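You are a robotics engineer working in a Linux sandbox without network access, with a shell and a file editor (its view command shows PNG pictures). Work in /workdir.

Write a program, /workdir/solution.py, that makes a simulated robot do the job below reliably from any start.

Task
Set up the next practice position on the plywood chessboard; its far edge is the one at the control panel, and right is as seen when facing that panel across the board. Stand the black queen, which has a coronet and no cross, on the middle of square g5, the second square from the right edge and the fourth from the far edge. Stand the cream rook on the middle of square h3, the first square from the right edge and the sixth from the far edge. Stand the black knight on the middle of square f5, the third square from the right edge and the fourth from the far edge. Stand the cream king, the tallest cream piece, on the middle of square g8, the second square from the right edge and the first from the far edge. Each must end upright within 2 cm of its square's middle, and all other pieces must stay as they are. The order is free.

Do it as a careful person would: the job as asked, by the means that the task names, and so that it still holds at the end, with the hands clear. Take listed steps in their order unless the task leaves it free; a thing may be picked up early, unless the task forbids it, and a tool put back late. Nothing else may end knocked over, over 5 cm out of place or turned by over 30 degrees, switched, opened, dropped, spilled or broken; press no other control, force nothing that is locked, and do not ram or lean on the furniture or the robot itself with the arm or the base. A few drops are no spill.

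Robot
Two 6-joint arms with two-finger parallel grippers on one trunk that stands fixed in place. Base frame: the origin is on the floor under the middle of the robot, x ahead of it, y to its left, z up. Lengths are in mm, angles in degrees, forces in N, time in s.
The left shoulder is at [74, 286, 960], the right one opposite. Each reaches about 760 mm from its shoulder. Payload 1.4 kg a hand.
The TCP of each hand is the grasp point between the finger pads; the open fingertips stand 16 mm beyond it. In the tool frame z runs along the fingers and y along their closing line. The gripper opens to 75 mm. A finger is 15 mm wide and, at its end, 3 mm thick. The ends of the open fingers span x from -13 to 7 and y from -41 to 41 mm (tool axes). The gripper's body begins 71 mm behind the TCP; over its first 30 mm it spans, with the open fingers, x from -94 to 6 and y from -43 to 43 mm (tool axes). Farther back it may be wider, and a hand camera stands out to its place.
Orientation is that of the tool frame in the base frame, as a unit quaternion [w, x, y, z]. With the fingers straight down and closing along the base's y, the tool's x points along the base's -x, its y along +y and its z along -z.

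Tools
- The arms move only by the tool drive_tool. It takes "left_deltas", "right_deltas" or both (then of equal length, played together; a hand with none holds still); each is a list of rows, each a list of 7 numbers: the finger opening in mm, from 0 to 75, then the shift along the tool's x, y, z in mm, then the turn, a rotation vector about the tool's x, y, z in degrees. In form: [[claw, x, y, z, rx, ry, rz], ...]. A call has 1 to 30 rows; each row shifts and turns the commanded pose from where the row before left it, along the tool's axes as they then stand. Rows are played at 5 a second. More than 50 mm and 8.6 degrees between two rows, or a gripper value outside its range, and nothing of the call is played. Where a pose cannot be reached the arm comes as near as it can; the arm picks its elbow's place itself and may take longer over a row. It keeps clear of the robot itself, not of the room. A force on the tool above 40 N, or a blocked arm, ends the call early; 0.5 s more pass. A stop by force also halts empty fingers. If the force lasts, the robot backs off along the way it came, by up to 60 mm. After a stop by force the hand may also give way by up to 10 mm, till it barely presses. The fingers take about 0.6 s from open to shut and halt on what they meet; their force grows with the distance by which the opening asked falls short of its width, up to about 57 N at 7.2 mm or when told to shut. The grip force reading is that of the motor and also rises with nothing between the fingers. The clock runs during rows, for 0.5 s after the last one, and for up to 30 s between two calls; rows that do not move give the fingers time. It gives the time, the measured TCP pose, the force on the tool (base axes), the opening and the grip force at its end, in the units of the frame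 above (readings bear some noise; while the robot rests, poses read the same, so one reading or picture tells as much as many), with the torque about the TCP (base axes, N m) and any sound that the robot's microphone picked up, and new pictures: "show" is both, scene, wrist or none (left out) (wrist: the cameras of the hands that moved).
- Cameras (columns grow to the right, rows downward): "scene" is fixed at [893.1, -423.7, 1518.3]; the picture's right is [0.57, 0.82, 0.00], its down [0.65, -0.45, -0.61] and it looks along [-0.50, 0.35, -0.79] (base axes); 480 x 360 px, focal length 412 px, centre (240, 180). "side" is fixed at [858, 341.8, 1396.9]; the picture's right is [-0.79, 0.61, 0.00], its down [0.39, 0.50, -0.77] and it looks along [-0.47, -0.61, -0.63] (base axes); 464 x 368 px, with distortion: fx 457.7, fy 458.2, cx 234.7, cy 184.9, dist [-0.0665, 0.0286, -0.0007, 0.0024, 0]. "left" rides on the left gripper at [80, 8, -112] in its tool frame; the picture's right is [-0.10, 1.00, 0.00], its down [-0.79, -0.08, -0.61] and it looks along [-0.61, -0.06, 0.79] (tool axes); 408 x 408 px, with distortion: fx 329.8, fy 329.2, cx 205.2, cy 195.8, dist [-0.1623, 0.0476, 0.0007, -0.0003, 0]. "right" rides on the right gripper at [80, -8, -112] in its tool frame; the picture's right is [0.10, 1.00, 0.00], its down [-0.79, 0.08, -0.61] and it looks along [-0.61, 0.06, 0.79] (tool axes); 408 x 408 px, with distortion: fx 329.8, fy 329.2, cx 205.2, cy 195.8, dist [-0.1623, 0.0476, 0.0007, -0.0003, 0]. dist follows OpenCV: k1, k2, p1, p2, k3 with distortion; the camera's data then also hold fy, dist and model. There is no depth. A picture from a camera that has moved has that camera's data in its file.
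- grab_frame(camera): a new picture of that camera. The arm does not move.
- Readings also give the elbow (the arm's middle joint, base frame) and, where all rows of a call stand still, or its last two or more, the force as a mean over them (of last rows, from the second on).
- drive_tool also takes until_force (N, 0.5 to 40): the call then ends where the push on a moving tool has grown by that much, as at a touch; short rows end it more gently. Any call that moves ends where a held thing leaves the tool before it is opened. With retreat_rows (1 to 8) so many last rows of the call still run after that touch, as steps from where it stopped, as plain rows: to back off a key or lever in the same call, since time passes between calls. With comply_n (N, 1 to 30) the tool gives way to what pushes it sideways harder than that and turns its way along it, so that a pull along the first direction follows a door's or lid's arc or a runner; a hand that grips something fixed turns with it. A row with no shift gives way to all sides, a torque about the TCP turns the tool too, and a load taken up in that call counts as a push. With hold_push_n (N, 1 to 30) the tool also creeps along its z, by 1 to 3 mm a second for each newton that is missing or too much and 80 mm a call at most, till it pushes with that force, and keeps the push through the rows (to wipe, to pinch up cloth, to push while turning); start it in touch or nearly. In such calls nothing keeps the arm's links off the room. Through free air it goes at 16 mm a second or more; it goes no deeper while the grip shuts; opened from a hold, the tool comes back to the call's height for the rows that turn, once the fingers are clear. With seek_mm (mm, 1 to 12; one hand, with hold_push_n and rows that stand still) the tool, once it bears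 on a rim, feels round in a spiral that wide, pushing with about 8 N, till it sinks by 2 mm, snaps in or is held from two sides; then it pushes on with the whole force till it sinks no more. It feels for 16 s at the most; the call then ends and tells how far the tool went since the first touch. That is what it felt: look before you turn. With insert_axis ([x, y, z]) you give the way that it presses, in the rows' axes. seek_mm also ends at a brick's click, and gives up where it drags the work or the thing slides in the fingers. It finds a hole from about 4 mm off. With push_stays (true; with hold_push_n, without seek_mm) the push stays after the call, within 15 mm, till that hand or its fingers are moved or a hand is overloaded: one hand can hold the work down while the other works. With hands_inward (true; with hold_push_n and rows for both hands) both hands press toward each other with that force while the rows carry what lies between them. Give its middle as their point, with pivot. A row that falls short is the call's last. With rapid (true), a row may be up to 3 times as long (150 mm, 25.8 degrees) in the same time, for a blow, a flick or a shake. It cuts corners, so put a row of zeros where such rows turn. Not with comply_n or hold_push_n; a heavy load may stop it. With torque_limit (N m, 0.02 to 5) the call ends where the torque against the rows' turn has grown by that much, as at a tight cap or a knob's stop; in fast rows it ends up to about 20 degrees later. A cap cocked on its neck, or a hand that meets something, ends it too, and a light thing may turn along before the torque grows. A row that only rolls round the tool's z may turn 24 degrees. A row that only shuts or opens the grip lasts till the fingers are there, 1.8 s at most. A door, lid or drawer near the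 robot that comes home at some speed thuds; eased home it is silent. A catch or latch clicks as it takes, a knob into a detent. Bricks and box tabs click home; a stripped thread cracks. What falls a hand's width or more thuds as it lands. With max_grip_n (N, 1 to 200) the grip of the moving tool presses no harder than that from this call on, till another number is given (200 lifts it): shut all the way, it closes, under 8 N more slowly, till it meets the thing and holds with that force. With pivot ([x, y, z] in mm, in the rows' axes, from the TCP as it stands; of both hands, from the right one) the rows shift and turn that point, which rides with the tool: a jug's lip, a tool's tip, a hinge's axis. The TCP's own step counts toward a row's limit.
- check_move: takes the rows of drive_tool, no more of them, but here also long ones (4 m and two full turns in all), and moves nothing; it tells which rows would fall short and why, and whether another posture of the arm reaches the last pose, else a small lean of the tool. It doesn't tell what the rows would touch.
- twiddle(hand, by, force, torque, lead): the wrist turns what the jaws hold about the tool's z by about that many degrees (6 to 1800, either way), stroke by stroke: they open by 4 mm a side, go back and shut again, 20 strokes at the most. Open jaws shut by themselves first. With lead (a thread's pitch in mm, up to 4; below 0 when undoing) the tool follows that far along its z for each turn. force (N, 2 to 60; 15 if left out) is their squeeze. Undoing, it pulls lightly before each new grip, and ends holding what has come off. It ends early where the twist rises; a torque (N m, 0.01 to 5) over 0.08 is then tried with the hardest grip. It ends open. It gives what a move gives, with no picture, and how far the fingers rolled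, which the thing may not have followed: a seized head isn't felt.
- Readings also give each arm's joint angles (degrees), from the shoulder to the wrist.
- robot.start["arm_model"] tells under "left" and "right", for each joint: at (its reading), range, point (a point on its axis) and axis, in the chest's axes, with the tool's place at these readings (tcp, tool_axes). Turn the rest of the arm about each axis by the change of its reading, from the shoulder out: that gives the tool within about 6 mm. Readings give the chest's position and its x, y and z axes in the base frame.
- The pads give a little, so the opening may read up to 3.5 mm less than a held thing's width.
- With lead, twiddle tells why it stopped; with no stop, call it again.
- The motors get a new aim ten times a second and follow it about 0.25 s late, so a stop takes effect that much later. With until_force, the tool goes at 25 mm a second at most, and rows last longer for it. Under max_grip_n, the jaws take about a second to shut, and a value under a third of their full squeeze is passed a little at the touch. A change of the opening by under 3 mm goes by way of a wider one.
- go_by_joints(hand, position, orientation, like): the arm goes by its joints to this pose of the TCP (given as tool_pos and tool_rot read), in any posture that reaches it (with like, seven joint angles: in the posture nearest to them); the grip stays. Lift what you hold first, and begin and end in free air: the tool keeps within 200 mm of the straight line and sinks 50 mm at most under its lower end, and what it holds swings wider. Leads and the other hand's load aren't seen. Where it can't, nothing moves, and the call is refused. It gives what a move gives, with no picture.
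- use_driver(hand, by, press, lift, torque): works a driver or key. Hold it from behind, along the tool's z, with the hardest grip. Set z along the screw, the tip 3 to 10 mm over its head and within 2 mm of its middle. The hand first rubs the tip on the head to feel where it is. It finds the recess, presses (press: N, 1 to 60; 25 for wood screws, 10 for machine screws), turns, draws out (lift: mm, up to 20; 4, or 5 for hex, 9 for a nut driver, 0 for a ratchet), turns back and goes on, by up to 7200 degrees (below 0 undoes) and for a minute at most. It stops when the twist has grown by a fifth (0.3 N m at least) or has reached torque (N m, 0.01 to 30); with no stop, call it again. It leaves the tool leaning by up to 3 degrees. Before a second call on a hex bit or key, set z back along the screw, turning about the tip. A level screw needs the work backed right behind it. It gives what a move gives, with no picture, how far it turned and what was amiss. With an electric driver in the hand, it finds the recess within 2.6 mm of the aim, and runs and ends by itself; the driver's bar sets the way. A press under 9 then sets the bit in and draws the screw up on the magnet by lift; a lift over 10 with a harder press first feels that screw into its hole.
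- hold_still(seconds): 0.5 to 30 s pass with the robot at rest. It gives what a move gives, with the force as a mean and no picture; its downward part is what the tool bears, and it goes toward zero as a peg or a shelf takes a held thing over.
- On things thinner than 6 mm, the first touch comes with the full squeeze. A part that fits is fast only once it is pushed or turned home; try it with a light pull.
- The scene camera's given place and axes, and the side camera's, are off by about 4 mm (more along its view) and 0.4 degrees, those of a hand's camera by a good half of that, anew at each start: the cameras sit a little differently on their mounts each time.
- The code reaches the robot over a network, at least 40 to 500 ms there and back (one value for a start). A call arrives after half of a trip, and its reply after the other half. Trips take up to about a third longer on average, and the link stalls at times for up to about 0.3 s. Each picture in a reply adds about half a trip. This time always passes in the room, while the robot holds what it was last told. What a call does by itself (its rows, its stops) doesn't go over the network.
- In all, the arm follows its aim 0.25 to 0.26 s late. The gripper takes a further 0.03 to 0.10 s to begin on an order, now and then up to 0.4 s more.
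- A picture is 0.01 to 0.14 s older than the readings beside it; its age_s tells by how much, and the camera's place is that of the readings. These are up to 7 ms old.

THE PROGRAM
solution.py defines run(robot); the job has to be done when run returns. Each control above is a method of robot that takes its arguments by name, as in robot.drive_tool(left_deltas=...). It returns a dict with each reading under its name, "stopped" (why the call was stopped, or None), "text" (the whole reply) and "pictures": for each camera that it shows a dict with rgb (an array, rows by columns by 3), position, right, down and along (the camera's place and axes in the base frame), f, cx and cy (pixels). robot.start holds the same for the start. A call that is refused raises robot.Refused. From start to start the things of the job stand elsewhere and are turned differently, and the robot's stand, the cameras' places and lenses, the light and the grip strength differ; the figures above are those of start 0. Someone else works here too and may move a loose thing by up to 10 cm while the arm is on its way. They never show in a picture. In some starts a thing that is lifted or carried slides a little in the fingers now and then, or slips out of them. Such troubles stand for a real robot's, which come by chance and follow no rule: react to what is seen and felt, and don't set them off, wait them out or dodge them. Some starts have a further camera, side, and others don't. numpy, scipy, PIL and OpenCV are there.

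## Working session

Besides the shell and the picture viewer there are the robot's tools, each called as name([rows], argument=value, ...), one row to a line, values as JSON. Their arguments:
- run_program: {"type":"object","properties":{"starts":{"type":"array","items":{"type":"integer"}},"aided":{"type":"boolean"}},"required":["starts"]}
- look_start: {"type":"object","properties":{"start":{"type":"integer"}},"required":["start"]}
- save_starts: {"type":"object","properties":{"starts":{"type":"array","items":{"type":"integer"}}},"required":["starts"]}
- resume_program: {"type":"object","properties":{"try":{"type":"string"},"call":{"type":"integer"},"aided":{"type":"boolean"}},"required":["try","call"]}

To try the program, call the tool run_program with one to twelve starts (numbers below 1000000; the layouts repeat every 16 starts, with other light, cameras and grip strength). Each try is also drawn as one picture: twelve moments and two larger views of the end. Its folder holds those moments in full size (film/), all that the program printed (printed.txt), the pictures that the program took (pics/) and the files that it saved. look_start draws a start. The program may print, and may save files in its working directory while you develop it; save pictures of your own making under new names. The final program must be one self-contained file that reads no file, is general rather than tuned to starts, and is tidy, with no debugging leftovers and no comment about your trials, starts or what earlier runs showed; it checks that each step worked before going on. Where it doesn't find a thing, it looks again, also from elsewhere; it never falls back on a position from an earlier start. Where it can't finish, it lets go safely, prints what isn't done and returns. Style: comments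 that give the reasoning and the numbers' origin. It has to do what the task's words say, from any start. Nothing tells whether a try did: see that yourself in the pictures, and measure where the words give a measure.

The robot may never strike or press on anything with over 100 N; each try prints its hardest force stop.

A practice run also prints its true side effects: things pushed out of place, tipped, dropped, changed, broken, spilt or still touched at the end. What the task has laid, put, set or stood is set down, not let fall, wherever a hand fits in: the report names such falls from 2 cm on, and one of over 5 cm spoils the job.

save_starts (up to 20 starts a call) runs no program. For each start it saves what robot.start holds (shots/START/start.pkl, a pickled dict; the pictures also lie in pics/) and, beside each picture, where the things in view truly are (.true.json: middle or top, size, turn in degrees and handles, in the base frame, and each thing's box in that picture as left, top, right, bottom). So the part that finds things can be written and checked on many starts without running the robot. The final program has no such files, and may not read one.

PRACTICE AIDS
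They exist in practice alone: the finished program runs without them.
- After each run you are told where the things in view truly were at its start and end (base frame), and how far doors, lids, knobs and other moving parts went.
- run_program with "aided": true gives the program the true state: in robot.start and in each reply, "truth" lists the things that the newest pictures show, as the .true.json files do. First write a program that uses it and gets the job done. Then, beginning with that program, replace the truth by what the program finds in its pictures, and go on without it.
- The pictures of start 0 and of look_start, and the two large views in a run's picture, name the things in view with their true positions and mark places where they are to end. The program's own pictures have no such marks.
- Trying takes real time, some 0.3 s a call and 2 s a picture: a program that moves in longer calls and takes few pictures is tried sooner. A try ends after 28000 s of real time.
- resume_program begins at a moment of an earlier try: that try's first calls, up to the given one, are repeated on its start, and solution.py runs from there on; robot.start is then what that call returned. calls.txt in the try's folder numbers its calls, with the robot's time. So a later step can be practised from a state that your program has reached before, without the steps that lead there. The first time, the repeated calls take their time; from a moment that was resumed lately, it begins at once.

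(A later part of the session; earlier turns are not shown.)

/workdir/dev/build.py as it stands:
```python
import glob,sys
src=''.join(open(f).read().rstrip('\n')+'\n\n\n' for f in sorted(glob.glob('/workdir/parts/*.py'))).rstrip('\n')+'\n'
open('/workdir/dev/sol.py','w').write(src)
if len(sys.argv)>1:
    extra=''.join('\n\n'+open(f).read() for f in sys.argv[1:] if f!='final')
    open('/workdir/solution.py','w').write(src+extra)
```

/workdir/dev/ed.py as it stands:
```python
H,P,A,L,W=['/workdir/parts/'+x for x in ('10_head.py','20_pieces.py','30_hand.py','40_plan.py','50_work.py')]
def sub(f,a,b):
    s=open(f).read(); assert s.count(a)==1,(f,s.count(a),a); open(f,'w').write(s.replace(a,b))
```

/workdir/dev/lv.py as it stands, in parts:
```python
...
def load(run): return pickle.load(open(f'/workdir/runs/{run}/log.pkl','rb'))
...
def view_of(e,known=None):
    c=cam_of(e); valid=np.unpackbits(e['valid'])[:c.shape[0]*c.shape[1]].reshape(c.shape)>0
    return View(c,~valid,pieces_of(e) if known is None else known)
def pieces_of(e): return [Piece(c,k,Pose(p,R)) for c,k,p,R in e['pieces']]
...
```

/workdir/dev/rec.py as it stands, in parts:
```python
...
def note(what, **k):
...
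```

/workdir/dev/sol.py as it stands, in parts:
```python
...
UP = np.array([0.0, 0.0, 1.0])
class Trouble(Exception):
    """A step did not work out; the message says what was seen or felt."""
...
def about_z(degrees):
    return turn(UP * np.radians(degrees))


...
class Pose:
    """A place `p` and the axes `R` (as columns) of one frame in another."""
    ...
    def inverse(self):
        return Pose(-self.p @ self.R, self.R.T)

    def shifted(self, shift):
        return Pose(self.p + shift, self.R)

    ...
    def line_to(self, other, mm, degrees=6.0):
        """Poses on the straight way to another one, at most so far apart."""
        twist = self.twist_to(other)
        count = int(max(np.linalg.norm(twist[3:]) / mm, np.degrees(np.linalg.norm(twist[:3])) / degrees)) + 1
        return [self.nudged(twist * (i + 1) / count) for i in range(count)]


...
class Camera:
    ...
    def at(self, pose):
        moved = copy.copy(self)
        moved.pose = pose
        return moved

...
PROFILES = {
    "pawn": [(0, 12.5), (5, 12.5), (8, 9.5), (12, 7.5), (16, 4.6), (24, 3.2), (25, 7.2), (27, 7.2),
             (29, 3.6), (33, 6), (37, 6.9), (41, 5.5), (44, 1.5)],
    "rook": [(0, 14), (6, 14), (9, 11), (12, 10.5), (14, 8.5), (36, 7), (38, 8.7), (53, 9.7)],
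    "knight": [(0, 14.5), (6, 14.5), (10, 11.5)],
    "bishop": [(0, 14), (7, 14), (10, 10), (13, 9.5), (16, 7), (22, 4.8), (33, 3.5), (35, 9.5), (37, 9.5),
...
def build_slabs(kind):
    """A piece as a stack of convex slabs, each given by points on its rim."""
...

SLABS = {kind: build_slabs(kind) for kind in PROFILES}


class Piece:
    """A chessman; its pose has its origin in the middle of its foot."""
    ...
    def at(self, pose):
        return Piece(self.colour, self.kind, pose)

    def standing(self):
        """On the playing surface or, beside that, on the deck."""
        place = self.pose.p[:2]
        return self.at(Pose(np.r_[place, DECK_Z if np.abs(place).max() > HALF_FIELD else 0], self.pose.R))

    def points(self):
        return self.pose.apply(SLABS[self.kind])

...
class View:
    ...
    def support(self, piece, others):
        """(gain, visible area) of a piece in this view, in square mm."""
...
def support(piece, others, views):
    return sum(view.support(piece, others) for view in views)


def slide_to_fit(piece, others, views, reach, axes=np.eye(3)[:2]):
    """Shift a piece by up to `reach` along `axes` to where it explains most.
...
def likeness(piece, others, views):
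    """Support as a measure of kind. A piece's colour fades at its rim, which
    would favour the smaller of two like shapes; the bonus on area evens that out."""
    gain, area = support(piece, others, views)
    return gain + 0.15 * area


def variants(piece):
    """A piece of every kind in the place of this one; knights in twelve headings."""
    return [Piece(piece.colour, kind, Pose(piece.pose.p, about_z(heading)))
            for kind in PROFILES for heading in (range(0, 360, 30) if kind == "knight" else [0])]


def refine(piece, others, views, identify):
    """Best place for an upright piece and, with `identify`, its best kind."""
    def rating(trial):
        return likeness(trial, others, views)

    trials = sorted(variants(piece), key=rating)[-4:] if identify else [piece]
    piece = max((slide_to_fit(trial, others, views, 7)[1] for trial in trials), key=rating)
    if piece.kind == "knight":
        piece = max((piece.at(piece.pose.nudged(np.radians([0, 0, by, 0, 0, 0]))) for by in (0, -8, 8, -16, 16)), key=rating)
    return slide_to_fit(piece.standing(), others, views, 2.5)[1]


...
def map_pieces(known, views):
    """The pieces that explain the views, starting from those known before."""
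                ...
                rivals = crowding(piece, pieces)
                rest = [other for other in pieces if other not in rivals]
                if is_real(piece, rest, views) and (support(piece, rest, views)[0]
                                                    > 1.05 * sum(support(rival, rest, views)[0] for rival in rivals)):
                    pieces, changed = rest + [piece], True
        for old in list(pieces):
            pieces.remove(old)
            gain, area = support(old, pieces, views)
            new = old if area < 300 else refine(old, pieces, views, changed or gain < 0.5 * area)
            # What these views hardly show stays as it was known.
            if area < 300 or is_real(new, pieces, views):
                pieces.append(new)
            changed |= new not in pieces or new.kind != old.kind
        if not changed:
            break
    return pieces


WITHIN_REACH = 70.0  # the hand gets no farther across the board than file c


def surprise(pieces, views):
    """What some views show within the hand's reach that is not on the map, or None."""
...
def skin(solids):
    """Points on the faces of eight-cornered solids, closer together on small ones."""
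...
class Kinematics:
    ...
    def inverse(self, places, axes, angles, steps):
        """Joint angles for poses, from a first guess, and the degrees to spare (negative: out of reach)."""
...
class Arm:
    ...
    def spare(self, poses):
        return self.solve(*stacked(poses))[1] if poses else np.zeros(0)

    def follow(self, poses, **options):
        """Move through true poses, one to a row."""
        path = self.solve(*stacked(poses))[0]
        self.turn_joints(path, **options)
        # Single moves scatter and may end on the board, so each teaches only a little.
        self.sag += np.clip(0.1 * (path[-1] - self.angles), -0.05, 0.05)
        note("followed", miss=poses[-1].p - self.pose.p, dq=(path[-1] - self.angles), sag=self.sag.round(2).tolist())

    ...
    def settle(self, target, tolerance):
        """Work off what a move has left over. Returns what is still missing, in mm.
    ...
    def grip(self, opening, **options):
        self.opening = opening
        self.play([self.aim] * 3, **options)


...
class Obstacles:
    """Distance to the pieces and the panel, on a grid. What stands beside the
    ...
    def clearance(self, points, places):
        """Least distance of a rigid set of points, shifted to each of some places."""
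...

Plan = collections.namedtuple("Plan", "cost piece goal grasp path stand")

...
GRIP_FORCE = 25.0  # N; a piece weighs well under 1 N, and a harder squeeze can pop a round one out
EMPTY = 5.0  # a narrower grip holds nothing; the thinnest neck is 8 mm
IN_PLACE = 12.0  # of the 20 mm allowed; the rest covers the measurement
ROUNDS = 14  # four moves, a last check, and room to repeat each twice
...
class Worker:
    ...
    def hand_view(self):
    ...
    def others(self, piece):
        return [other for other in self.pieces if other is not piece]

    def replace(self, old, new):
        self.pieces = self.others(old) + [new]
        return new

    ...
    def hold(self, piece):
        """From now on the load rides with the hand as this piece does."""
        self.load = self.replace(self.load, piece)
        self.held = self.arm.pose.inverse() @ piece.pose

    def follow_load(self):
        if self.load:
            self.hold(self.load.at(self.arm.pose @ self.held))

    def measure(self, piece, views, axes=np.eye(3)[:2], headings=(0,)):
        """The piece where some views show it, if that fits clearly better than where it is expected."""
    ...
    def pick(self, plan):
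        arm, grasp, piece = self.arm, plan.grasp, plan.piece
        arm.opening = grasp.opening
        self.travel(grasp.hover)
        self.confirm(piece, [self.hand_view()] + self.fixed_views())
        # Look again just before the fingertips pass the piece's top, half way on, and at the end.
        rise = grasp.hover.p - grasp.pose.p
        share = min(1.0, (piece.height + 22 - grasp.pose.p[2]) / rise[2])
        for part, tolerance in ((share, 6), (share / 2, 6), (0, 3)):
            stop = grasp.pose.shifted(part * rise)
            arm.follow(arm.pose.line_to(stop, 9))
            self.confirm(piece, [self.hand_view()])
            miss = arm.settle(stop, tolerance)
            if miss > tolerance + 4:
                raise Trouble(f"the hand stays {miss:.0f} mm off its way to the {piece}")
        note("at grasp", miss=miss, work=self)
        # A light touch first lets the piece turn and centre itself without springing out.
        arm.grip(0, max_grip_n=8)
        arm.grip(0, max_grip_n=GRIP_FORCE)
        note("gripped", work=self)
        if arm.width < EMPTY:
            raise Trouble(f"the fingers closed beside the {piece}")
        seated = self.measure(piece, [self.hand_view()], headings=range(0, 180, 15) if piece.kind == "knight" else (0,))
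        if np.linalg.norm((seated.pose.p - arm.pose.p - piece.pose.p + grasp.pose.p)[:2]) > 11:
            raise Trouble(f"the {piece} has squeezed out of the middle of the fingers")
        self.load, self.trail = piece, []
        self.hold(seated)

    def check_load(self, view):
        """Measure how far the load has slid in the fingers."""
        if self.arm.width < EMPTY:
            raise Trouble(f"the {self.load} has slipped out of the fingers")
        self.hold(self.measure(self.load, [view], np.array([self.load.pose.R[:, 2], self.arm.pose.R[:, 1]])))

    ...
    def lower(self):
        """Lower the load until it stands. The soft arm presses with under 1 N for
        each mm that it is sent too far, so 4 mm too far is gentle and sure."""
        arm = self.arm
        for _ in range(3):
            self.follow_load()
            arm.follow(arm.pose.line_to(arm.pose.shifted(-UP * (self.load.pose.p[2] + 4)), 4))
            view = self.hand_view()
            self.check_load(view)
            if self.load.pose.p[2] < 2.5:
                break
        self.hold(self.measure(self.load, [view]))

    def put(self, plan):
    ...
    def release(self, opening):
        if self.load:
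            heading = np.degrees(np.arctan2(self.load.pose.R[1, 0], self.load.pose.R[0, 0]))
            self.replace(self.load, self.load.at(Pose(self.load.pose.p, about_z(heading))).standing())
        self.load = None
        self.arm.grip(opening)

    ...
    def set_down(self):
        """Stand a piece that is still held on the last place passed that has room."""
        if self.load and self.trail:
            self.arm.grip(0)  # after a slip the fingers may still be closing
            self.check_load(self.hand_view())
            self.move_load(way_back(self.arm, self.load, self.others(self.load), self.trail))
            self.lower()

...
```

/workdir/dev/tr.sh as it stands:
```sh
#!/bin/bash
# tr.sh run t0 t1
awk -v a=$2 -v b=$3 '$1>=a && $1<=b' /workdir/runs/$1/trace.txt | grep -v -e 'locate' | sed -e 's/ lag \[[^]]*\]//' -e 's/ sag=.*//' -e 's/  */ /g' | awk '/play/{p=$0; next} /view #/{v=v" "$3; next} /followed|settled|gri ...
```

```bash
cd /workdir && export OMP_NUM_THREADS=1 && dev/tr.sh 022_start11 425 462 | grep -e held -e INJ | cut -c1-170; cat > dev/t28.py <<'E'
import sys,glob; sys.path.insert(0,'/workdir/dev')
from lv import *
np.set_printoptions(precision=0,suppress=True,linewidth=200)
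o,L=load('022_start11')
for t0,t1 in ((455,485.7),(486,514.9),(515,545)):
    idx=[i for i,e in enumerate(L) if t0<=e['t']<=t1][-13:]; V=[view_of(L[i]) for i in idx]
    ps=pieces_of(L[min(idx[-1]+1,len(L)-1)]); p=min(ps,key=lambda p:np.linalg.norm(p.pose.p-(-143,-186,0))); rest=[q for q in ps if q is not p]
    print(idx[0],idx[-1],p,p.pose.p)
    for k in ('king','queen','bishop'):
        q=refine(Piece('cream',k,p.pose),rest,V,False); print('  ',k,q.pose.p,support(q,rest,V),round(likeness(q,rest,V)),np.array([v.support(q,rest)[0] for v in V]))
E
python3 dev/t28.py
```

```text
  428.1 INJECT king silent
 #176 #177 #178  429.4 held cream king [ -57.5 -235.4 17.8] shift [ -3.2 -4.4 -21.2] g -42 a 385 b 656 TRUE [ -57. -241.] z-7.0 tilt 3 yaw 125.0
 #179 #180 #181  432.6 held cream king [-105.8 -233.9 16. ] shift [ 0.4 0.5 -0.9] g 500 a 590 b 10 TRUE [-101. -235.] z11.0 tilt 3 yaw 123.0
 #182 #183 #184  435.6 held cream king [-134.3 -192.1 15.1] shift [ 0.7 0.9 -0.6] g 706 a 859 b 29 TRUE [-131. -192.] z11.0 tilt 3 yaw 123.0
 #185  439.0 held cream king [-132.4 -186.9 4. ] shift [ 0.7 0.8 -0.3] g 703 a 916 b 21 TRUE [-129. -188.] z0.0 tilt 3 yaw 122.0
 #186  440.4 held cream king [-128.9 -187.4 3.7] shift [ 0.7 0.8 -0.3] g 701 a 907 b 22 TRUE [-127. -188.] z0.0 tilt 2 yaw 122.0
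 #187  441.8 held cream king [-125.7 -188.5 3.8] shift [ 0.6 0.7 -0.5] g 682 a 893 b 19 TRUE [-124. -188.] z0.0 tilt 2 yaw 122.0
  441.8 held cream king [-125.7 -188.5 3.8] shift [0.4 1.1 0. ] g 682 a 893 b 16 TRUE [-124. -188.] z0.0 tilt 2 yaw 122.0
 #188  444.4 held cream king [-133.7 -187.8 3.8] shift [ 0.4 0.5 -1.1] g 712 a 917 b 26 TRUE [-132. -188.] z0.0 tilt 4 yaw 123.0
 #189  445.8 held cream king [-128.9 -189. 3.8] shift [ 0.1 -0. -2. ] g 683 a 900 b 25 TRUE [-129. -188.] z0.0 tilt 5 yaw 123.0
 #190  447.2 held cream king [-123.2 -191.2 4.2] shift [-0.3 -0.5 -2.3] g 662 a 876 b 17 TRUE [-126. -189.] z-1.0 tilt 7 yaw 122.0
  447.2 held cream king [-123.2 -191.2 4.2] shift [-4.8 3.1 0. ] g 662 a 876 b -30 TRUE [-126. -189.] z-1.0 tilt 7 yaw 122.0
 #191  450.6 held cream king [-130.2 -188.4 4.9] shift [-2.1 -2.6 -3.4] g 563 a 902 b 113 TRUE [-134. -187.] z-1.0 tilt 13 yaw 123.0
  450.6 held cream king [-132.3 -191. 1.5] shift [0. 0. 0.] g 677 a 843 b 0 TRUE [-134. -187.] z-1.0 tilt 13 yaw 123.0
192 204 cream queen [-142. -186.    0.]
   king [-143. -186.    0.] [7339. 9760.] 8803 [ 742. 1230. 1373. 1148.  558. 1392.  316.    0.    0.    0.    0.  234.  346.]
   queen [-142. -186.    0.] [7012. 9084.] 8375 [ 718. 1184. 1338. 1100.  513. 1335.  253.    0.    0.    0.    0.  247.  324.]
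   bishop [-143. -185.    0.] [5133. 6748.] 6145 [ 601.  831.  972.  769.  418. 1008.   47.    0.    0.    0.    0.  229.  258.]
205 215 cream queen [-142. -186.    0.]
   king [-143. -186.    0.] [6512. 8083.] 7724 [ 735. 1170. 1424. 1058. 1528.    0.    0.    0.    0.  243.  354.]
   queen [-142. -186.    0.] [6236. 7444.] 7353 [ 725. 1109. 1376. 1007. 1428.    0.    0.    0.    0.  256.  335.]
   bishop [-145. -186.    0.] [4639. 5512.] 5466 [ 598.  794.  999.  733. 1016.    0.    0.    0.    0.  227.  271.]
216 227 cream queen [-142. -186.    0.]
   king [-142. -186.    0.] [5322. 7322.] 6420 [636. 897. 926. 744. 927. 180.   0.   0. 447.   0. 235. 330.]
   queen [-142. -186.    0.] [5129. 6851.] 6157 [618. 863. 874. 739. 881. 172.   0.   0. 416.   0. 242. 325.]
   bishop [-142. -186.    0.] [3785. 5164.] 4560 [474. 619. 665. 565. 670.  23.   0.   0. 327.   0. 212. 232.]
```

```bash
cd /workdir && sed -n '88,97p' runs/022_start28/trace.txt | sed -e 's/ lag \[[^]]*\]//' | cut -c1-200; grep -B2 -A6 -m1 'left the tool' runs/020_start11/trace.txt | sed -e 's/ lag \[[^]]*\]//' | cut -c1-200; sed -n '885,900p' runs/022_start28/trace.txt | sed -e 's/ lag \[[^]]*\]//' | grep -v -e locate -e view | cut -c1-160; export OMP_NUM_THREADS=1; python3 dev/sm.py 022_start21 | grep follow
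```

```text
  69.7 view #22
  69.7 held black knight [-136.    96.6   11.8] shift [ 0.6 -0.2  1.1] g 577 a 713 b 24 TRUE [-135.   99.] z10.0 tilt 5 yaw 118.0
  73.1   play -> [-177.2   47.9   54.6] el 74.1 w 0.6 gf 0.1 F [-1.4, -0.2, 0.1] stopped in row 7 (right hand): the held thing left the tool; the commanded pose is now the measured one 
  73.1 TROUBLE why=the move was cut short: stopped in row 7 (right hand): the held thing left the tool; the commanded pose is now the measured one
  73.9   play -> [-177.4   48.3   54.7] el 74.1 w 0.6 gf 0.1 F [2.7, 0.8, -0.1] stopped in row 1 (right hand): the held thing left the tool; the commanded pose is now the measured one 
  73.9 TROUBLE why=the move was cut short: stopped in row 1 (right hand): the held thing left the tool; the commanded pose is now the measured one
  75.5   play -> [-177.3   48.2   54.6] el 74.0 w 52.4 gf 0.0 F [-0.5, -0.3, 0.4]  
  77.5   play -> [-176.2   48.5  121.3] el 64.2 w 52.4 gf 0.0 F [-1.0, -0.6, -3.3]  
  77.5 followed miss=[-1.1 -0.3  2.8] dq=[-0.  -0.5  0.3 -0.1 -0.1 -0.1] sag=[0.05, 0.13, -0.33, 0.15, 0.05, -0.04]
  81.2   play -> [-251.3 -157.   179.8] el 48.8 w 75.0 gf 0.1 F [-13.8, 0.4, -4.8]  
  80.8 view #25
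  80.8 held black knight [-149.9   69.3   12.3] shift [  0.7  -0.6 -10.9] g 426 a 638 b 264 TRUE [-154.   60.] z9.0 tilt 2 yaw -118.0
  84.7   play -> [-177.    33.    62.7] el 76.6 w 0.0 gf 0.2 F [-1.0, -0.5, -0.4] stopped in row 7 (right hand): the held thing left the tool; the commanded pose is now the measured one 
  84.7 TROUBLE why=the move was cut short: stopped in row 7 (right hand): the held thing left the tool; the commanded pose is now the measured one
  85.9   play -> [-177.    33.1   62.8] el 76.6 w 0.0 gf 0.0 F [0.2, 0.9, -0.6]  
  85.9 locate 23 [-0.1 -0.  -0. ] [ 1.1 -0.1  0.5]
  85.9 view #26
  85.9 TROUBLE why=the black knight has slipped out of the fingers
  88.0   play -> [-176.4   32.8   63.2] el 76.5 w 41.9 gf 0.0 F [-4.2, -1.3, -0.7]  
 591.8 held cream king [ -32.7 -208.5   19.8] shift [-0.5 -1.3  0.9] g 289 a 297 b 35 TRUE [ -32. -210.] z19.0 tilt 1 yaw 158.0
 594.6   play -> [ -51.7 -229.2   72.9] el 53.6 w 21.3 gf 23.8 F [10.5, -0.7, -0.2]  
 594.6 followed miss=[-0.4 -0.9 -1.3] dq=[-0.1  0.1  0.2 -0.3 -0.2  0.1] sag=[0.05, 0.14, -0.5, 0.06, -0.02, 0.06]
 595.9   play -> [ -51.9 -229.    72. ] el 53.7 w 29.4 gf 0.1 F [8.4, 0.4, -0.4]  
 597.7   play -> [ -51.9 -228.9   72.2] el 53.7 w 0.0 gf 24.6 F [3.5, 0.2, -1.0]  
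 597.7 INJECT king stop
 597.7 TROUBLE why=the move was cut short: injected
 598.9   play -> [ -51.8 -228.9   72.3] el 53.7 w 0.0 gf 25.0 F [3.5, -0.2, -1.1]  
 598.9 TROUBLE why=the cream king has slipped out of the fingers
 600.9   play -> [ -51.7 -226.6   71.5] el 53.7 w 42.3 gf 0.0 F [5.1, -0.4, 0.4]  
 602.8   play -> [ -50.  -224.2  123.5] el 44.2 w 42.3 gf 0.0 F [11.5, -0.8, -0.2]  
 602.8 followed miss=[-1.6 -2.4  0.1] dq=[-0.1  0.  -0.1  0.2  0.2  0. ] sag=[0.04, 0.15, -0.51, 0.08, -0.0, 0.07]
 605.3   play -> [-247.5 -155.5  185.6] el 48.9 w 75.0 gf 0.0 F [-0.6, -0.8, -1.4]  
   follow miss mean [ 0.2 -0.2  0.7] sd [1.1 1.  1.9] max [4.7 3.  7.2] sag [-0.06, 0.02, -0.27, -0.01, -0.03, -0.03]
```

```bash
cd /workdir && export OMP_NUM_THREADS=1 && python3 - <<'E'
import sys; sys.path.insert(0,'dev')
from ed import *
# identification
sub(P,'''WITHIN_REACH = 70.0  # the hand gets no farther across the board than file c


''','')
sub(P,'''SLABS = {kind: build_slabs(kind) for kind in PROFILES}
''','''SLABS = {kind: build_slabs(kind) for kind in PROFILES}
WITHIN_REACH = 70.0  # the hand gets no farther across the board than file c
''')
sub(P,'''    trials = sorted(variants(piece), key=rating)[-4:] if identify else [piece]
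    piece = max((slide_to_fit(trial, others, views, 7)[1] for trial in trials), key=rating)
''','''    piece = slide_to_fit(piece, others, views, 7)[1]
    if identify:
        trials = sorted(variants(piece), key=rating)[-4:]
        piece = max((slide_to_fit(trial, others, views, 7)[1] for trial in trials), key=rating)
''')
sub(P,'''            new = old if area < 300 else refine(old, pieces, views, changed or gain < 0.5 * area)
''','''            identify = old.pose.p[0] < WITHIN_REACH or changed or gain < 0.5 * area
            new = old if area < 300 else refine(old, pieces, views, identify)
''')
# lowering
sub(W,'''        """Lower the load until it stands. The soft arm presses with under 1 N for
        each mm that it is sent too far, so 4 mm too far is gentle and sure."""
        arm = self.arm
        for _ in range(3):
            self.follow_load()
            arm.follow(arm.pose.line_to(arm.pose.shifted(-UP * (self.load.pose.p[2] + 4)), 4))
            view = self.hand_view()
            self.check_load(view)
            if self.load.pose.p[2] < 2.5:
                break
        self.hold(self.measure(self.load, [view]))
''','''        """Lower the load until it is seen to stand or goes no lower. The soft arm presses
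        with under 1 N for each mm that it is sent too far, so 4 mm too far is gentle and sure."""
        arm = self.arm
        for _ in range(3):
            self.follow_load()
            height = self.load.pose.p[2]
            arm.follow(arm.pose.line_to(arm.pose.shifted(-UP * (height + 4)), 4))
            view = self.hand_view()
            self.check_load(view)
            if self.load.pose.p[2] < 2.5 or self.load.pose.p[2] > height - 2:
                break
        self.hold(self.load.standing())
        self.hold(self.measure(self.load, [view]))
''')
sub(W,'''        if self.load and self.trail:
            self.arm.grip(0)  # after''','''        if self.load and self.trail and self.arm.width > EMPTY:
            self.arm.grip(0)  # after''')
# knight
sub(W,'''        # A light touch first lets the piece turn and centre itself without springing out.
        arm.grip(0, max_grip_n=8)
        arm.grip(0, max_grip_n=GRIP_FORCE)
        note("gripped", work=self)
        if arm.width < EMPTY:
            raise Trouble(f"the fingers closed beside the {piece}")
        seated = self.measure(piece, [self.hand_view()], headings=range(0, 180, 15) if piece.kind == "knight" else (0,))
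        if np.linalg.norm((seated.pose.p - arm.pose.p - piece.pose.p + grasp.pose.p)[:2]) > 11:
            raise Trouble(f"the {piece} has squeezed out of the middle of the fingers")
        self.load, self.trail = piece, []
        self.hold(seated)
''','''        piece = self.close_on(piece)
        for _ in range(2):
            if piece.kind == "knight" and arm.width > FLAT:
                piece = self.square_up(piece)
        self.load, self.trail = piece, []
        self.hold(piece)

    def close_on(self, piece):
        """Grip a piece. Returns it as it then stands between the fingers."""
        arm, plan = self.arm, self.plan
        # A light touch first lets the piece turn and centre itself without springing out.
        arm.grip(0, max_grip_n=8)
        arm.grip(0, max_grip_n=GRIP_FORCE)
        note("gripped", work=self)
        if arm.width < EMPTY:
            raise Trouble(f"the fingers closed beside the {piece}")
        headings = range(-90, 90, 15) if piece.kind == "knight" else (0,)
        piece = self.replace(piece, self.measure(piece, [self.hand_view()], headings=headings))
        if np.linalg.norm(((piece.pose.p - arm.pose.p) - (plan.piece.pose.p - plan.grasp.pose.p))[:2]) > 11:
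            raise Trouble(f"the {piece} has squeezed out of the middle of the fingers")
        return piece

    def square_up(self, knight):
        """Held by its corners, a knight can snap round and fall. So turn it on the
        spot, let go, turn the hand back and grip it anew by its cheeks."""
        arm, grasp = self.arm, self.plan.grasp
        arc = turning_arc(arm, knight, self.others(knight), grasp.opening)
        note("arc", n=len(arc))
        if len(arc) < 4:
            return knight
        held = arm.pose.inverse() @ knight.pose
        arm.follow(arc)
        knight = self.replace(knight, knight.at(arm.pose @ held).upright())
        arm.grip(grasp.opening)
        arm.follow(arc[::-1])
        knight = self.replace(knight, self.measure(knight, [self.hand_view()]))
        arm.settle(grasp.pose.shifted(knight.pose.p - self.plan.piece.pose.p), 3)
        return self.close_on(knight)
''')
sub(W,'''            heading = np.degrees(np.arctan2(self.load.pose.R[1, 0], self.load.pose.R[0, 0]))
            self.replace(self.load, self.load.at(Pose(self.load.pose.p, about_z(heading))).standing())
''','''            self.replace(self.load, self.load.upright())
''')
sub(P,'''    def points(self):
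''','''    def upright(self):
        """As it settles when the fingers let go."""
        heading = np.degrees(np.arctan2(self.pose.R[1, 0], self.pose.R[0, 0]))
        return self.at(Pose(self.pose.p, about_z(heading))).standing()

    def points(self):
''')
sub(W,'''IN_PLACE =''','''FLAT = 23.0  # a knight is at most 21 mm thick across its cheeks, and 30 long
IN_PLACE =''')
sub(L,'''Plan = collections''','''def turning_arc(arm, knight, others, opening):
    """Poses, 4 degrees apart, that turn a held knight about its own axis toward the
    fingers' present heading, as far as there is room. They lift it by 2 mm."""
    across = arm.pose.R[:, 1]
    askew = np.degrees(np.arctan(knight.pose.R[:, 0] @ across / (knight.pose.R[:, 0] @ np.cross(across, UP))))
    obstacles, about_foot = Obstacles(others), arm.pose.shifted(-knight.pose.p)

    def has_room(pose):
        return arm.spare([pose])[0] > 0 and obstacles.clearance(arm.skin(opening) @ pose.R.T, pose.p[None])[0] > 7

    return list(itertools.takewhile(has_room, (Pose(knight.pose.p + 2 * UP, about_z(-np.sign(askew) * by)) @ about_foot
                                               for by in np.arange(0, abs(askew) + 2, 4))))


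Plan = collections''')
E
python3 dev/build.py dev/rec.py; cat dev/t22.py | head -50
```

```text
import sys,glob,time; sys.path.insert(0,'/workdir/dev')
from lv import *
np.set_printoptions(precision=0,suppress=True,linewidth=220)
M=pickle.load(open('v/maps018.pkl','rb'))
FIX=[(c,k,p) for c,k,p,R in M['018_start7'] if not ((c,k) in [j[:2] for j in JOBS] and p[0]<0)]
def ref(e,o):
    r=list(FIX)
    for c,k,*_ in JOBS:
        t=[t for t in e['truth'] if t['name']==('white ' if c=='cream' else 'black ')+k]
        if t: r.append((c,k,np.r_[(np.array(t[0]['centre'])-o)[:2],0]))
    return r
def errs(P,R):
    out=[]
    for c,k,p in R:
        m=[q for q in P if q.colour==c and np.linalg.norm(q.pose.p-p)<6]
        if p[0]<100 and not m: out.append(f'miss {c[0]}{k}{p[:2]}')
        elif p[0]<100 and m[0].kind!=k: out.append(f'{c[0]}{k}{p[:2]} as {m[0].kind}')
    for q in P:
        if not any(q.colour==c and np.linalg.norm(q.pose.p-p)<6 for c,k,p in R): out.append(f'ghost {q}{q.pose.p[:2]}')
    return out
if __name__=='__main__':
    sub=eval(sys.argv[1])
    for run in sys.argv[2:] or [r for r in M if r!='018_start13']:
        o,L=load(run); E=[e for e in L if e.get('look',-1) in sub or e['name']!='hand'] if run<'019' and run>'018' else L[:[i for i,e in enumerate(L) if e['pieces']][0]]
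        t0=time.process_time(); V=[view_of(e,[]) for e in E]; P=map_pieces([],V)
        kk=[(q.kind,round(likeness(Piece('cream','king',q.pose),[x for x in P if x is not q],V)-likeness(Piece('cream','queen',q.pose),[x for x in P if x is not q],V))) for q in P if q.colour=='cream' and q.kind in('king','queen')]
        print(run,len(P),'%.0fs'%(time.process_time()-t0),kk,errs(P,ref(E[-1],o)),flush=True)
```

```bash
cd /workdir && export OMP_NUM_THREADS=1 && (python3 dev/t22.py "[]" 019_start10 019_start12 019_start13 019_start14 019_start15 019_start24 021_start16 > v/a.txt & python3 dev/t22.py "[]" 021_start20 021_start21 021_start25 021_start26 021_start27 021_start30 021_start40 > v/b.txt; wait; cat v/a.txt v/b.txt | cut -c1-220); python3 - <<'E'
import sys; sys.path.insert(0,'/workdir/dev')
from lv import *
import time
o,L=load('022_start11'); V=[view_of(e) for e in L[192:205]]; t=time.process_time()
P=map_pieces(pieces_of(L[192]),V); print(time.process_time()-t,[(str(p),p.pose.p.round()) for p in P if p.colour=='cream' and p.pose.p[1]<-170])
E
```

```text
019_start10 28 14s [('king', 243), ('queen', -397)] []
019_start12 28 14s [('king', 207), ('queen', -420)] []
019_start13 28 14s [('king', 155), ('queen', -333)] []
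019_start14 26 14s [('king', 130), ('queen', -326)] []
019_start15 28 13s [('queen', -257), ('king', 262)] []
019_start24 28 14s [('king', 262), ('queen', -330)] []
021_start16 28 18s [('king', 246), ('queen', -360)] []
021_start20 28 16s [('king', 179), ('queen', -340)] []
021_start21 27 15s [('king', 308), ('queen', -206)] []
021_start25 28 14s [('king', 220), ('queen', -329)] []
021_start26 28 14s [('king', 210), ('queen', -396)] []
021_start27 28 13s [('king', 225), ('queen', -421)] []
021_start30 28 14s [('king', 239), ('queen', -387)] []
021_start40 26 12s [('king', 219), ('queen', -275)] ['miss cbishop[  81. -191.]', 'miss cpawn[  82. -134.]', 'ghost cream pawn[ 128. -210.]']
3.477830343 [('cream bishop', array([ -81., -191.,    0.])), ('cream queen', array([  21., -195.,    0.])), ('cream bishop', array([  81., -190.,    0.])), ('cream king', array([-143., -186.,    0.]))]
```

run_program(starts=[28,12,2,10,44,32], aided=true)

```text
start 28: the program ran to its end; ended at 714 s after 517 calls; force stops 0; side effects: black knight g3 tipped; picture: runs/023_start28/film.png
truly, at the start (base frame, mm): black queen middle [713.0, -165.0, 829.0], turned -90.0 degrees; square g five top [615.0, -177.0, 791.0], turned 180.0 degrees; white rook middle [561.0, -334.0, 818.0], turned 97.0 degrees; square h three top [561.0, -69.0, 791.0], turned 180.0 degrees; black knight middle [617.0, -52.0, 820.0], turned 125.0 degrees; square f five top [669.0, -177.0, 791.0], turned 180.0 degrees; white king middle [721.0, -343.0, 834.0], turned -172.0 degrees; square g eight top [615.0, -339.0, 791.0], turned 180.0 degrees; ring pull middle [425.0, -348.0, 869.0], turned to -0.0 degrees (shut 0.0, open 80.0); open soda can middle [422.0, -340.0, 810.0],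 turned -156.0 degrees; white knight middle [561.0, 41.0, 820.0], turned 142.0 degrees; black pawn middle [563.0, -15.0, 813.0], turned -130.0 degrees; white pawn middle [616.0, -288.0, 813.0], turned -50.0 degrees; black pawn middle [618.0, -128.0, 813.0], turned 180.0 degrees; scrap of masking tape middle [506.0, -495.0, 797.0], turned 180.0 degrees; board power switch middle [612.0, -480.0, 972.0], turned to 11.0 degrees (shut -11.0, open 11.0)
truly, at the end (base frame, mm): black queen middle [617.0, -176.0, 829.0], turned -60.0 degrees; square g five top [615.0, -177.0, 791.0], turned 180.0 degrees; white rook middle [564.0, -66.0, 818.0], turned 108.0 degrees; square h three top [561.0, -69.0, 791.0], turned 180.0 degrees; black knight middle [705.0, 134.0, 797.0], turned 37.0 degrees; square f five top [669.0, -177.0, 791.0], turned 180.0 degrees; white king middle [619.0, -339.0, 834.0], turned 138.0 degrees; square g eight top [615.0, -339.0, 791.0], turned 180.0 degrees; ring pull middle [425.0, -348.0, 869.0], turned to -0.0 degrees (shut 0.0, open 80.0); black pawn middle [618.0, -128.0, 813.0], turned 180.0 degrees; white pawn middle [616.0, -288.0, 813.0], turned -50.0 degrees; open soda can middle [422.0, -340.0, 810.0], turned -156.0 degrees; black pawn middle [563.0, -15.0, 813.0], turned -130.0 degrees; white pawn middle [667.0, -124.0, 813.0], turned 20.0 degrees; white pawn middle [670.0, -283.0, 813.0], turned -170.0 degrees; white bishop middle [669.0, -341.0, 824.0], turned 70.0 degrees
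truly, parts that move: ring pull turns from 0 (shut) to 80 (open) degrees: -0 at the start, -0 to -0 on the way, -0 at the end; board power switch turns from -11 (shut) to 11 (open) degrees: 11 at the start, 11 to 11 on the way, 11 at the end; mode dial turns from 0 (shut) to 110 (open) degrees: 0 at the start, 0 to 0 on the way, 0 at the end; piece button slides from 0 (shut) to 3 (open) mm: -0 at the start, -0 to -0 on the way, -0 at the end
Trouble: the move was cut short: stopped in row 3 (right hand): the held thing left the tool; the commanded pose is now the measured one
Trouble: no clear way for the hand to move the black knight
Trouble: no clear way for the hand to move the black knight
Trouble: no clear way for the hand to move the black knight
Trouble: no clear way for the hand to move the black knight
Trouble: no clear way for the hand to move the black knight
Trouble: no clear way for the hand to move the black knight
Trouble: no clear way for the hand to move the black knight
Trouble: no clear way for the hand to move the black knight
Trouble: no clear way for the hand to move the black knight
Trouble: no clear way for the hand to move the black knight
The black queen stands on g5, 2 mm from its middle.
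Not done: the black knight is not on f5.
The cream rook stands on h3, 4 mm from its middle.
The cream king stands on g8, 5 mm from its middle.

start 12: the program ran to its end; ended at 476 s after 330 calls; force stops 0; side effects: none; picture: runs/023_start12/film.png
truly, at the start (base frame, mm): black queen middle [713.0, -165.0, 829.0], turned -90.0 degrees; square g five top [615.0, -177.0, 791.0], turned 180.0 degrees; white rook middle [561.0, -334.0, 818.0], turned 97.0 degrees; square h three top [561.0, -69.0, 791.0], turned 180.0 degrees; black knight middle [617.0, -52.0, 820.0], turned 125.0 degrees; square f five top [669.0, -177.0, 791.0], turned 180.0 degrees; white king middle [721.0, -343.0, 834.0], turned -172.0 degrees; square g eight top [615.0, -339.0, 791.0], turned 180.0 degrees; ring pull middle [425.0, -348.0, 869.0], turned to -0.0 degrees (shut 0.0, open 80.0); open soda can middle [422.0, -340.0, 810.0], turned -156.0 degrees; white knight middle [561.0, 41.0, 820.0], turned 142.0 degrees; black pawn middle [563.0, -15.0, 813.0], turned -130.0 degrees; scrap of masking tape middle [506.0, -495.0, 797.0], turned 180.0 degrees; white pawn middle [616.0, -288.0, 813.0], turned -50.0 degrees; board power switch middle [612.0, -480.0, 972.0], turned to 11.0 degrees (shut -11.0, open 11.0); black pawn middle [618.0, -128.0, 813.0], turned 180.0 degrees
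truly, at the end (base frame, mm): black queen middle [617.0, -175.0, 829.0], turned -70.0 degrees; square g five top [615.0, -177.0, 791.0], turned 180.0 degrees; white rook middle [560.0, -65.0, 818.0], turned 99.0 degrees; square h three top [561.0, -69.0, 791.0], turned 180.0 degrees; black knight middle [674.0, -177.0, 820.0], turned 41.0 degrees; square f five top [669.0, -177.0, 791.0], turned 180.0 degrees; white king middle [616.0, -337.0, 834.0], turned 138.0 degrees; square g eight top [615.0, -339.0, 791.0], turned 180.0 degrees; ring pull middle [425.0, -348.0, 869.0], turned to -0.0 degrees (shut 0.0, open 80.0); black pawn middle [618.0, -128.0, 813.0], turned 180.0 degrees; white pawn middle [616.0, -288.0, 813.0], turned -50.0 degrees; open soda can middle [422.0, -340.0, 810.0], turned -156.0 degrees; black pawn middle [563.0, -15.0, 813.0], turned -130.0 degrees; white pawn middle [667.0, -124.0, 813.0], turned 20.0 degrees; white pawn middle [670.0, -283.0, 813.0], turned -170.0 degrees; white bishop middle [669.0, -341.0, 824.0], turned 70.0 degrees
truly, parts that move: ring pull turns from 0 (shut) to 80 (open) degrees: -0 at the start, -0 to -0 on the way, -0 at the end; board power switch turns from -11 (shut) to 11 (open) degrees: 11 at the start, 11 to 11 on the way, 11 at the end; mode dial turns from 0 (shut) to 110 (open) degrees: 0 at the start, 0 to 0 on the way, 0 at the end; piece button slides from 0 (shut) to 3 (open) mm: -0 at the start, -0 to -0 on the way, -0 at the end; scan button slides from 0 (shut) to 3 (open) mm: -0 at the start, -0 to -0 on the way, -0 at the end
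Trouble: the cream rook is no longer where it was
The black queen stands on g5, 3 mm from its middle.
The black knight stands on f5, 5 mm from its middle.
The cream rook stands on h3, 4 mm from its middle.
The cream king stands on g8, 2 mm from its middle.

start 2: the program ran to its end; ended at 412 s after 312 calls; force stops 0; side effects: none; picture: runs/023_start2/film.png
truly, at the start (base frame, mm): black queen middle [720.0, -172.0, 829.0], turned 171.0 degrees; square g five top [615.0, -177.0, 791.0], turned 180.0 degrees; white rook middle [560.0, -330.0, 818.0], turned -68.0 degrees; square h three top [561.0, -69.0, 791.0], turned 180.0 degrees; black knight middle [623.0, -43.0, 820.0], turned 134.0 degrees; square f five top [669.0, -177.0, 791.0], turned 180.0 degrees; white king middle [720.0, -318.0, 834.0], turned -93.0 degrees; square g eight top [615.0, -339.0, 791.0], turned 180.0 degrees; ring pull middle [425.0, -348.0, 869.0], turned to -0.0 degrees (shut 0.0, open 80.0); open soda can middle [422.0, -340.0, 810.0], turned -156.0 degrees; white knight middle [561.0, 41.0, 820.0], turned 142.0 degrees; black pawn middle [563.0, -15.0, 813.0], turned -130.0 degrees; board power switch middle [612.0, -480.0, 972.0], turned to 11.0 degrees (shut -11.0, open 11.0); white pawn middle [616.0, -288.0, 813.0], turned -50.0 degrees; scrap of masking tape middle [506.0, -495.0, 797.0], turned 180.0 degrees; black pawn middle [618.0, -128.0, 813.0], turned 180.0 degrees
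truly, at the end (base frame, mm): black queen middle [617.0, -175.0, 829.0], turned -169.0 degrees; square g five top [615.0, -177.0, 791.0], turned 180.0 degrees; white rook middle [560.0, -68.0, 818.0], turned -58.0 degrees; square h three top [561.0, -69.0, 791.0], turned 180.0 degrees; black knight middle [667.0, -180.0, 820.0], turned -151.0 degrees; square f five top [669.0, -177.0, 791.0], turned 180.0 degrees; white king middle [618.0, -338.0, 834.0], turned -133.0 degrees; square g eight top [615.0, -339.0, 791.0], turned 180.0 degrees; ring pull middle [425.0, -348.0, 869.0], turned to -0.0 degrees (shut 0.0, open 80.0); black pawn middle [618.0, -128.0, 813.0], turned 180.0 degrees; white pawn middle [616.0, -288.0, 813.0], turned -50.0 degrees; open soda can middle [422.0, -340.0, 810.0], turned -156.0 degrees; white pawn middle [667.0, -124.0, 813.0], turned 20.0 degrees; black pawn middle [563.0, -15.0, 813.0], turned -130.0 degrees; white pawn middle [670.0, -283.0, 813.0], turned -170.0 degrees; white bishop middle [669.0, -341.0, 824.0], turned 70.0 degrees
truly, parts that move: ring pull turns from 0 (shut) to 80 (open) degrees: -0 at the start, -0 to -0 on the way, -0 at the end; board power switch turns from -11 (shut) to 11 (open) degrees: 11 at the start, 11 to 11 on the way, 11 at the end; mode dial turns from 0 (shut) to 110 (open) degrees: 0 at the start, 0 to 0 on the way, 0 at the end; scan button slides from 0 (shut) to 3 (open) mm: -0 at the start, -0 to -0 on the way, -0 at the end; piece button slides from 0 (shut) to 3 (open) mm: -0 at the start, -0 to -0 on the way, -0 at the end
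The black queen stands on g5, 4 mm from its middle.
The black knight stands on f5, 2 mm from its middle.
The cream rook stands on h3, 1 mm from its middle.
The cream king stands on g8, 4 mm from its middle.

start 10: the program ran to its end; ended at 398 s after 304 calls; force stops 0; side effects: none; picture: runs/023_start10/film.png
truly, at the start (base frame, mm): black queen middle [731.0, -156.0, 829.0], turned -55.0 degrees; square g five top [615.0, -177.0, 791.0], turned 180.0 degrees; white rook middle [578.0, -338.0, 818.0], turned -162.0 degrees; square h three top [561.0, -69.0, 791.0], turned 180.0 degrees; black knight middle [632.0, -74.0, 820.0], turned 104.0 degrees; square f five top [669.0, -177.0, 791.0], turned 180.0 degrees; white king middle [721.0, -343.0, 834.0], turned -172.0 degrees; square g eight top [615.0, -339.0, 791.0], turned 180.0 degrees; ring pull middle [425.0, -348.0, 869.0], turned to -0.0 degrees (shut 0.0, open 80.0); open soda can middle [422.0, -340.0, 810.0], turned -156.0 degrees; white knight middle [561.0, 41.0, 820.0], turned 142.0 degrees; black pawn middle [563.0, -15.0, 813.0], turned -130.0 degrees; white pawn middle [616.0, -288.0, 813.0], turned -50.0 degrees; scrap of masking tape middle [506.0, -495.0, 797.0], turned 180.0 degrees; board power switch middle [612.0, -480.0, 972.0], turned to 11.0 degrees (shut -11.0, open 11.0); black pawn middle [618.0, -128.0, 813.0], turned 180.0 degrees
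truly, at the end (base frame, mm): black queen middle [614.0, -178.0, 829.0], turned -95.0 degrees; square g five top [615.0, -177.0, 791.0], turned 180.0 degrees; white rook middle [562.0, -66.0, 818.0], turned -151.0 degrees; square h three top [561.0, -69.0, 791.0], turned 180.0 degrees; black knight middle [661.0, -181.0, 820.0], turned 39.0 degrees; square f five top [669.0, -177.0, 791.0], turned 180.0 degrees; white king middle [617.0, -336.0, 834.0], turned 137.0 degrees; square g eight top [615.0, -339.0, 791.0], turned 180.0 degrees; ring pull middle [425.0, -348.0, 869.0], turned to -0.0 degrees (shut 0.0, open 80.0); black pawn middle [618.0, -128.0, 813.0], turned 180.0 degrees; white pawn middle [616.0, -288.0, 813.0], turned -50.0 degrees; open soda can middle [422.0, -340.0, 810.0], turned -156.0 degrees; black pawn middle [563.0, -15.0, 813.0], turned -130.0 degrees; white pawn middle [667.0, -124.0, 813.0], turned 20.0 degrees; white pawn middle [670.0, -283.0, 813.0], turned -170.0 degrees; white knight middle [561.0, 41.0, 820.0], turned 142.0 degrees
truly, parts that move: ring pull turns from 0 (shut) to 80 (open) degrees: -0 at the start, -0 to -0 on the way, -0 at the end; board power switch turns from -11 (shut) to 11 (open) degrees: 11 at the start, 11 to 11 on the way, 11 at the end; mode dial turns from 0 (shut) to 110 (open) degrees: 0 at the start, 0 to 0 on the way, 0 at the end; piece button slides from 0 (shut) to 3 (open) mm: -0 at the start, -0 to -0 on the way, -0 at the end; scan button slides from 0 (shut) to 3 (open) mm: -0 at the start, -0 to -0 on the way, -0 at the end
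The black queen stands on g5, 1 mm from its middle.
The black knight stands on f5, 10 mm from its middle.
The cream rook stands on h3, 3 mm from its middle.
The cream king stands on g8, 4 mm from its middle.

start 44: the program ran to its end; ended at 495 s after 365 calls; force stops 0; side effects: none; picture: runs/023_start44/film.png
truly, at the start (base frame, mm): black queen middle [713.0, -165.0, 829.0], turned -90.0 degrees; square g five top [615.0, -177.0, 791.0], turned -180.0 degrees; white rook middle [561.0, -334.0, 818.0], turned 98.0 degrees; square h three top [561.0, -69.0, 791.0], turned -180.0 degrees; black knight middle [617.0, -51.0, 820.0], turned 125.0 degrees; square f five top [669.0, -177.0, 791.0], turned -180.0 degrees; white king middle [721.0, -343.0, 834.0], turned -172.0 degrees; square g eight top [615.0, -339.0, 791.0], turned -180.0 degrees; ring pull middle [425.0, -348.0, 869.0], turned to -0.0 degrees (shut 0.0, open 80.0); open soda can middle [422.0, -340.0, 810.0], turned -156.0 degrees; scrap of masking tape middle [506.0, -494.0, 797.0], turned -180.0 degrees; board power switch middle [612.0, -480.0, 972.0], turned to 11.0 degrees (shut -11.0, open 11.0); white pawn middle [616.0, -288.0, 813.0], turned -50.0 degrees; white knight middle [561.0, 41.0, 820.0], turned 142.0 degrees; black pawn middle [618.0, -128.0, 813.0], turned -180.0 degrees; white pawn middle [670.0, -283.0, 813.0], turned -170.0 degrees
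truly, at the end (base frame, mm): black queen middle [618.0, -174.0, 829.0], turned -79.0 degrees; square g five top [615.0, -177.0, 791.0], turned -180.0 degrees; white rook middle [562.0, -68.0, 818.0], turned 110.0 degrees; square h three top [561.0, -69.0, 791.0], turned -180.0 degrees; black knight middle [672.0, -175.0, 820.0], turned 35.0 degrees; square f five top [669.0, -177.0, 791.0], turned -180.0 degrees; white king middle [619.0, -337.0, 834.0], turned 138.0 degrees; square g eight top [615.0, -339.0, 791.0], turned -180.0 degrees; ring pull middle [425.0, -348.0, 869.0], turned to -0.0 degrees (shut 0.0, open 80.0); black pawn middle [618.0, -128.0, 813.0], turned -180.0 degrees; white pawn middle [616.0, -288.0, 813.0], turned -50.0 degrees; open soda can middle [422.0, -340.0, 810.0], turned -156.0 degrees; black pawn middle [563.0, -15.0, 813.0], turned -130.0 degrees; white pawn middle [667.0, -123.0, 813.0], turned 20.0 degrees; white pawn middle [670.0, -283.0, 813.0], turned -170.0 degrees; white knight middle [561.0, 41.0, 820.0], turned 142.0 degrees
truly, parts that move: ring pull turns from 0 (shut) to 80 (open) degrees: -0 at the start, -0 to -0 on the way, -0 at the end; board power switch turns from -11 (shut) to 11 (open) degrees: 11 at the start, 11 to 11 on the way, 11 at the end; mode dial turns from 0 (shut) to 110 (open) degrees: 0 at the start, 0 to 0 on the way, 0 at the end; piece button slides from 0 (shut) to 3 (open) mm: -0 at the start, -0 to -0 on the way, -0 at the end; scan button slides from 0 (shut) to 3 (open) mm: -0 at the start, -0 to -0 on the way, -0 at the end
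Trouble: the move was cut short: stopped in row 3 (right hand): the held thing left the tool; the commanded pose is now the measured one
Trouble: the cream rook is no longer where it was
The black queen stands on g5, 5 mm from its middle.
The black knight stands on f5, 3 mm from its middle.
The cream rook stands on h3, 1 mm from its middle.
The cream king stands on g8, 4 mm from its middle.

start 32: the program ran to its end; ended at 488 s after 369 calls; force stops 0; side effects: none; picture: runs/023_start32/film.png
truly, at the start (base frame, mm): black queen middle [699.0, -145.0, 829.0], turned 60.0 degrees; square g five top [615.0, -127.0, 791.0], turned 180.0 degrees; white rook middle [585.0, -301.0, 818.0], turned -38.0 degrees; square h three top [561.0, -19.0, 791.0], turned 180.0 degrees; black knight middle [638.0, -22.0, 820.0], turned 132.0 degrees; square f five top [669.0, -127.0, 791.0], turned 180.0 degrees; white king middle [720.0, -287.0, 834.0], turned 76.0 degrees; square g eight top [615.0, -289.0, 791.0], turned 180.0 degrees; ring pull middle [425.0, -298.0, 869.0], turned to -0.0 degrees (shut 0.0, open 80.0); open soda can middle [422.0, -290.0, 810.0], turned -156.0 degrees; white knight middle [561.0, 91.0, 820.0], turned 142.0 degrees; black pawn middle [563.0, 35.0, 813.0], turned -130.0 degrees; white pawn middle [616.0, -238.0, 813.0], turned -50.0 degrees; scrap of masking tape middle [506.0, -445.0, 797.0], turned 180.0 degrees; black pawn middle [618.0, -78.0, 813.0], turned 180.0 degrees; board power switch middle [612.0, -430.0, 972.0], turned to 11.0 degrees (shut -11.0, open 11.0)
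truly, at the end (base frame, mm): black queen middle [612.0, -125.0, 829.0], turned 90.0 degrees; square g five top [615.0, -127.0, 791.0], turned 180.0 degrees; white rook middle [560.0, -18.0, 818.0], turned 82.0 degrees; square h three top [561.0, -19.0, 791.0], turned 180.0 degrees; black knight middle [667.0, -126.0, 820.0], turned 178.0 degrees; square f five top [669.0, -127.0, 791.0], turned 180.0 degrees; white king middle [615.0, -287.0, 834.0], turned 54.0 degrees; square g eight top [615.0, -289.0, 791.0], turned 180.0 degrees; ring pull middle [425.0, -298.0, 869.0], turned to -0.0 degrees (shut 0.0, open 80.0); black pawn middle [618.0, -78.0, 813.0], turned 180.0 degrees; white pawn middle [616.0, -238.0, 813.0], turned -50.0 degrees; open soda can middle [422.0, -290.0, 810.0], turned -156.0 degrees; white pawn middle [667.0, -74.0, 813.0], turned 20.0 degrees; black pawn middle [563.0, 35.0, 813.0], turned -130.0 degrees; white pawn middle [670.0, -233.0, 813.0], turned -170.0 degrees; white bishop middle [669.0, -291.0, 824.0], turned 70.0 degrees
truly, parts that move: ring pull turns from 0 (shut) to 80 (open) degrees: -0 at the start, -0 to -0 on the way, -0 at the end; board power switch turns from -11 (shut) to 11 (open) degrees: 11 at the start, 11 to 11 on the way, 11 at the end; mode dial turns from 0 (shut) to 110 (open) degrees: 0 at the start, 0 to 0 on the way, 0 at the end; piece button slides from 0 (shut) to 3 (open) mm: -0 at the start, -0 to -0 on the way, -0 at the end; scan button slides from 0 (shut) to 3 (open) mm: -0 at the start, -0 to -0 on the way, -0 at the end
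The black queen stands on g5, 4 mm from its middle.
The black knight stands on f5, 2 mm from its middle.
The cream rook stands on h3, 2 mm from its middle.
The cream king stands on g8, 2 mm from its middle.
```

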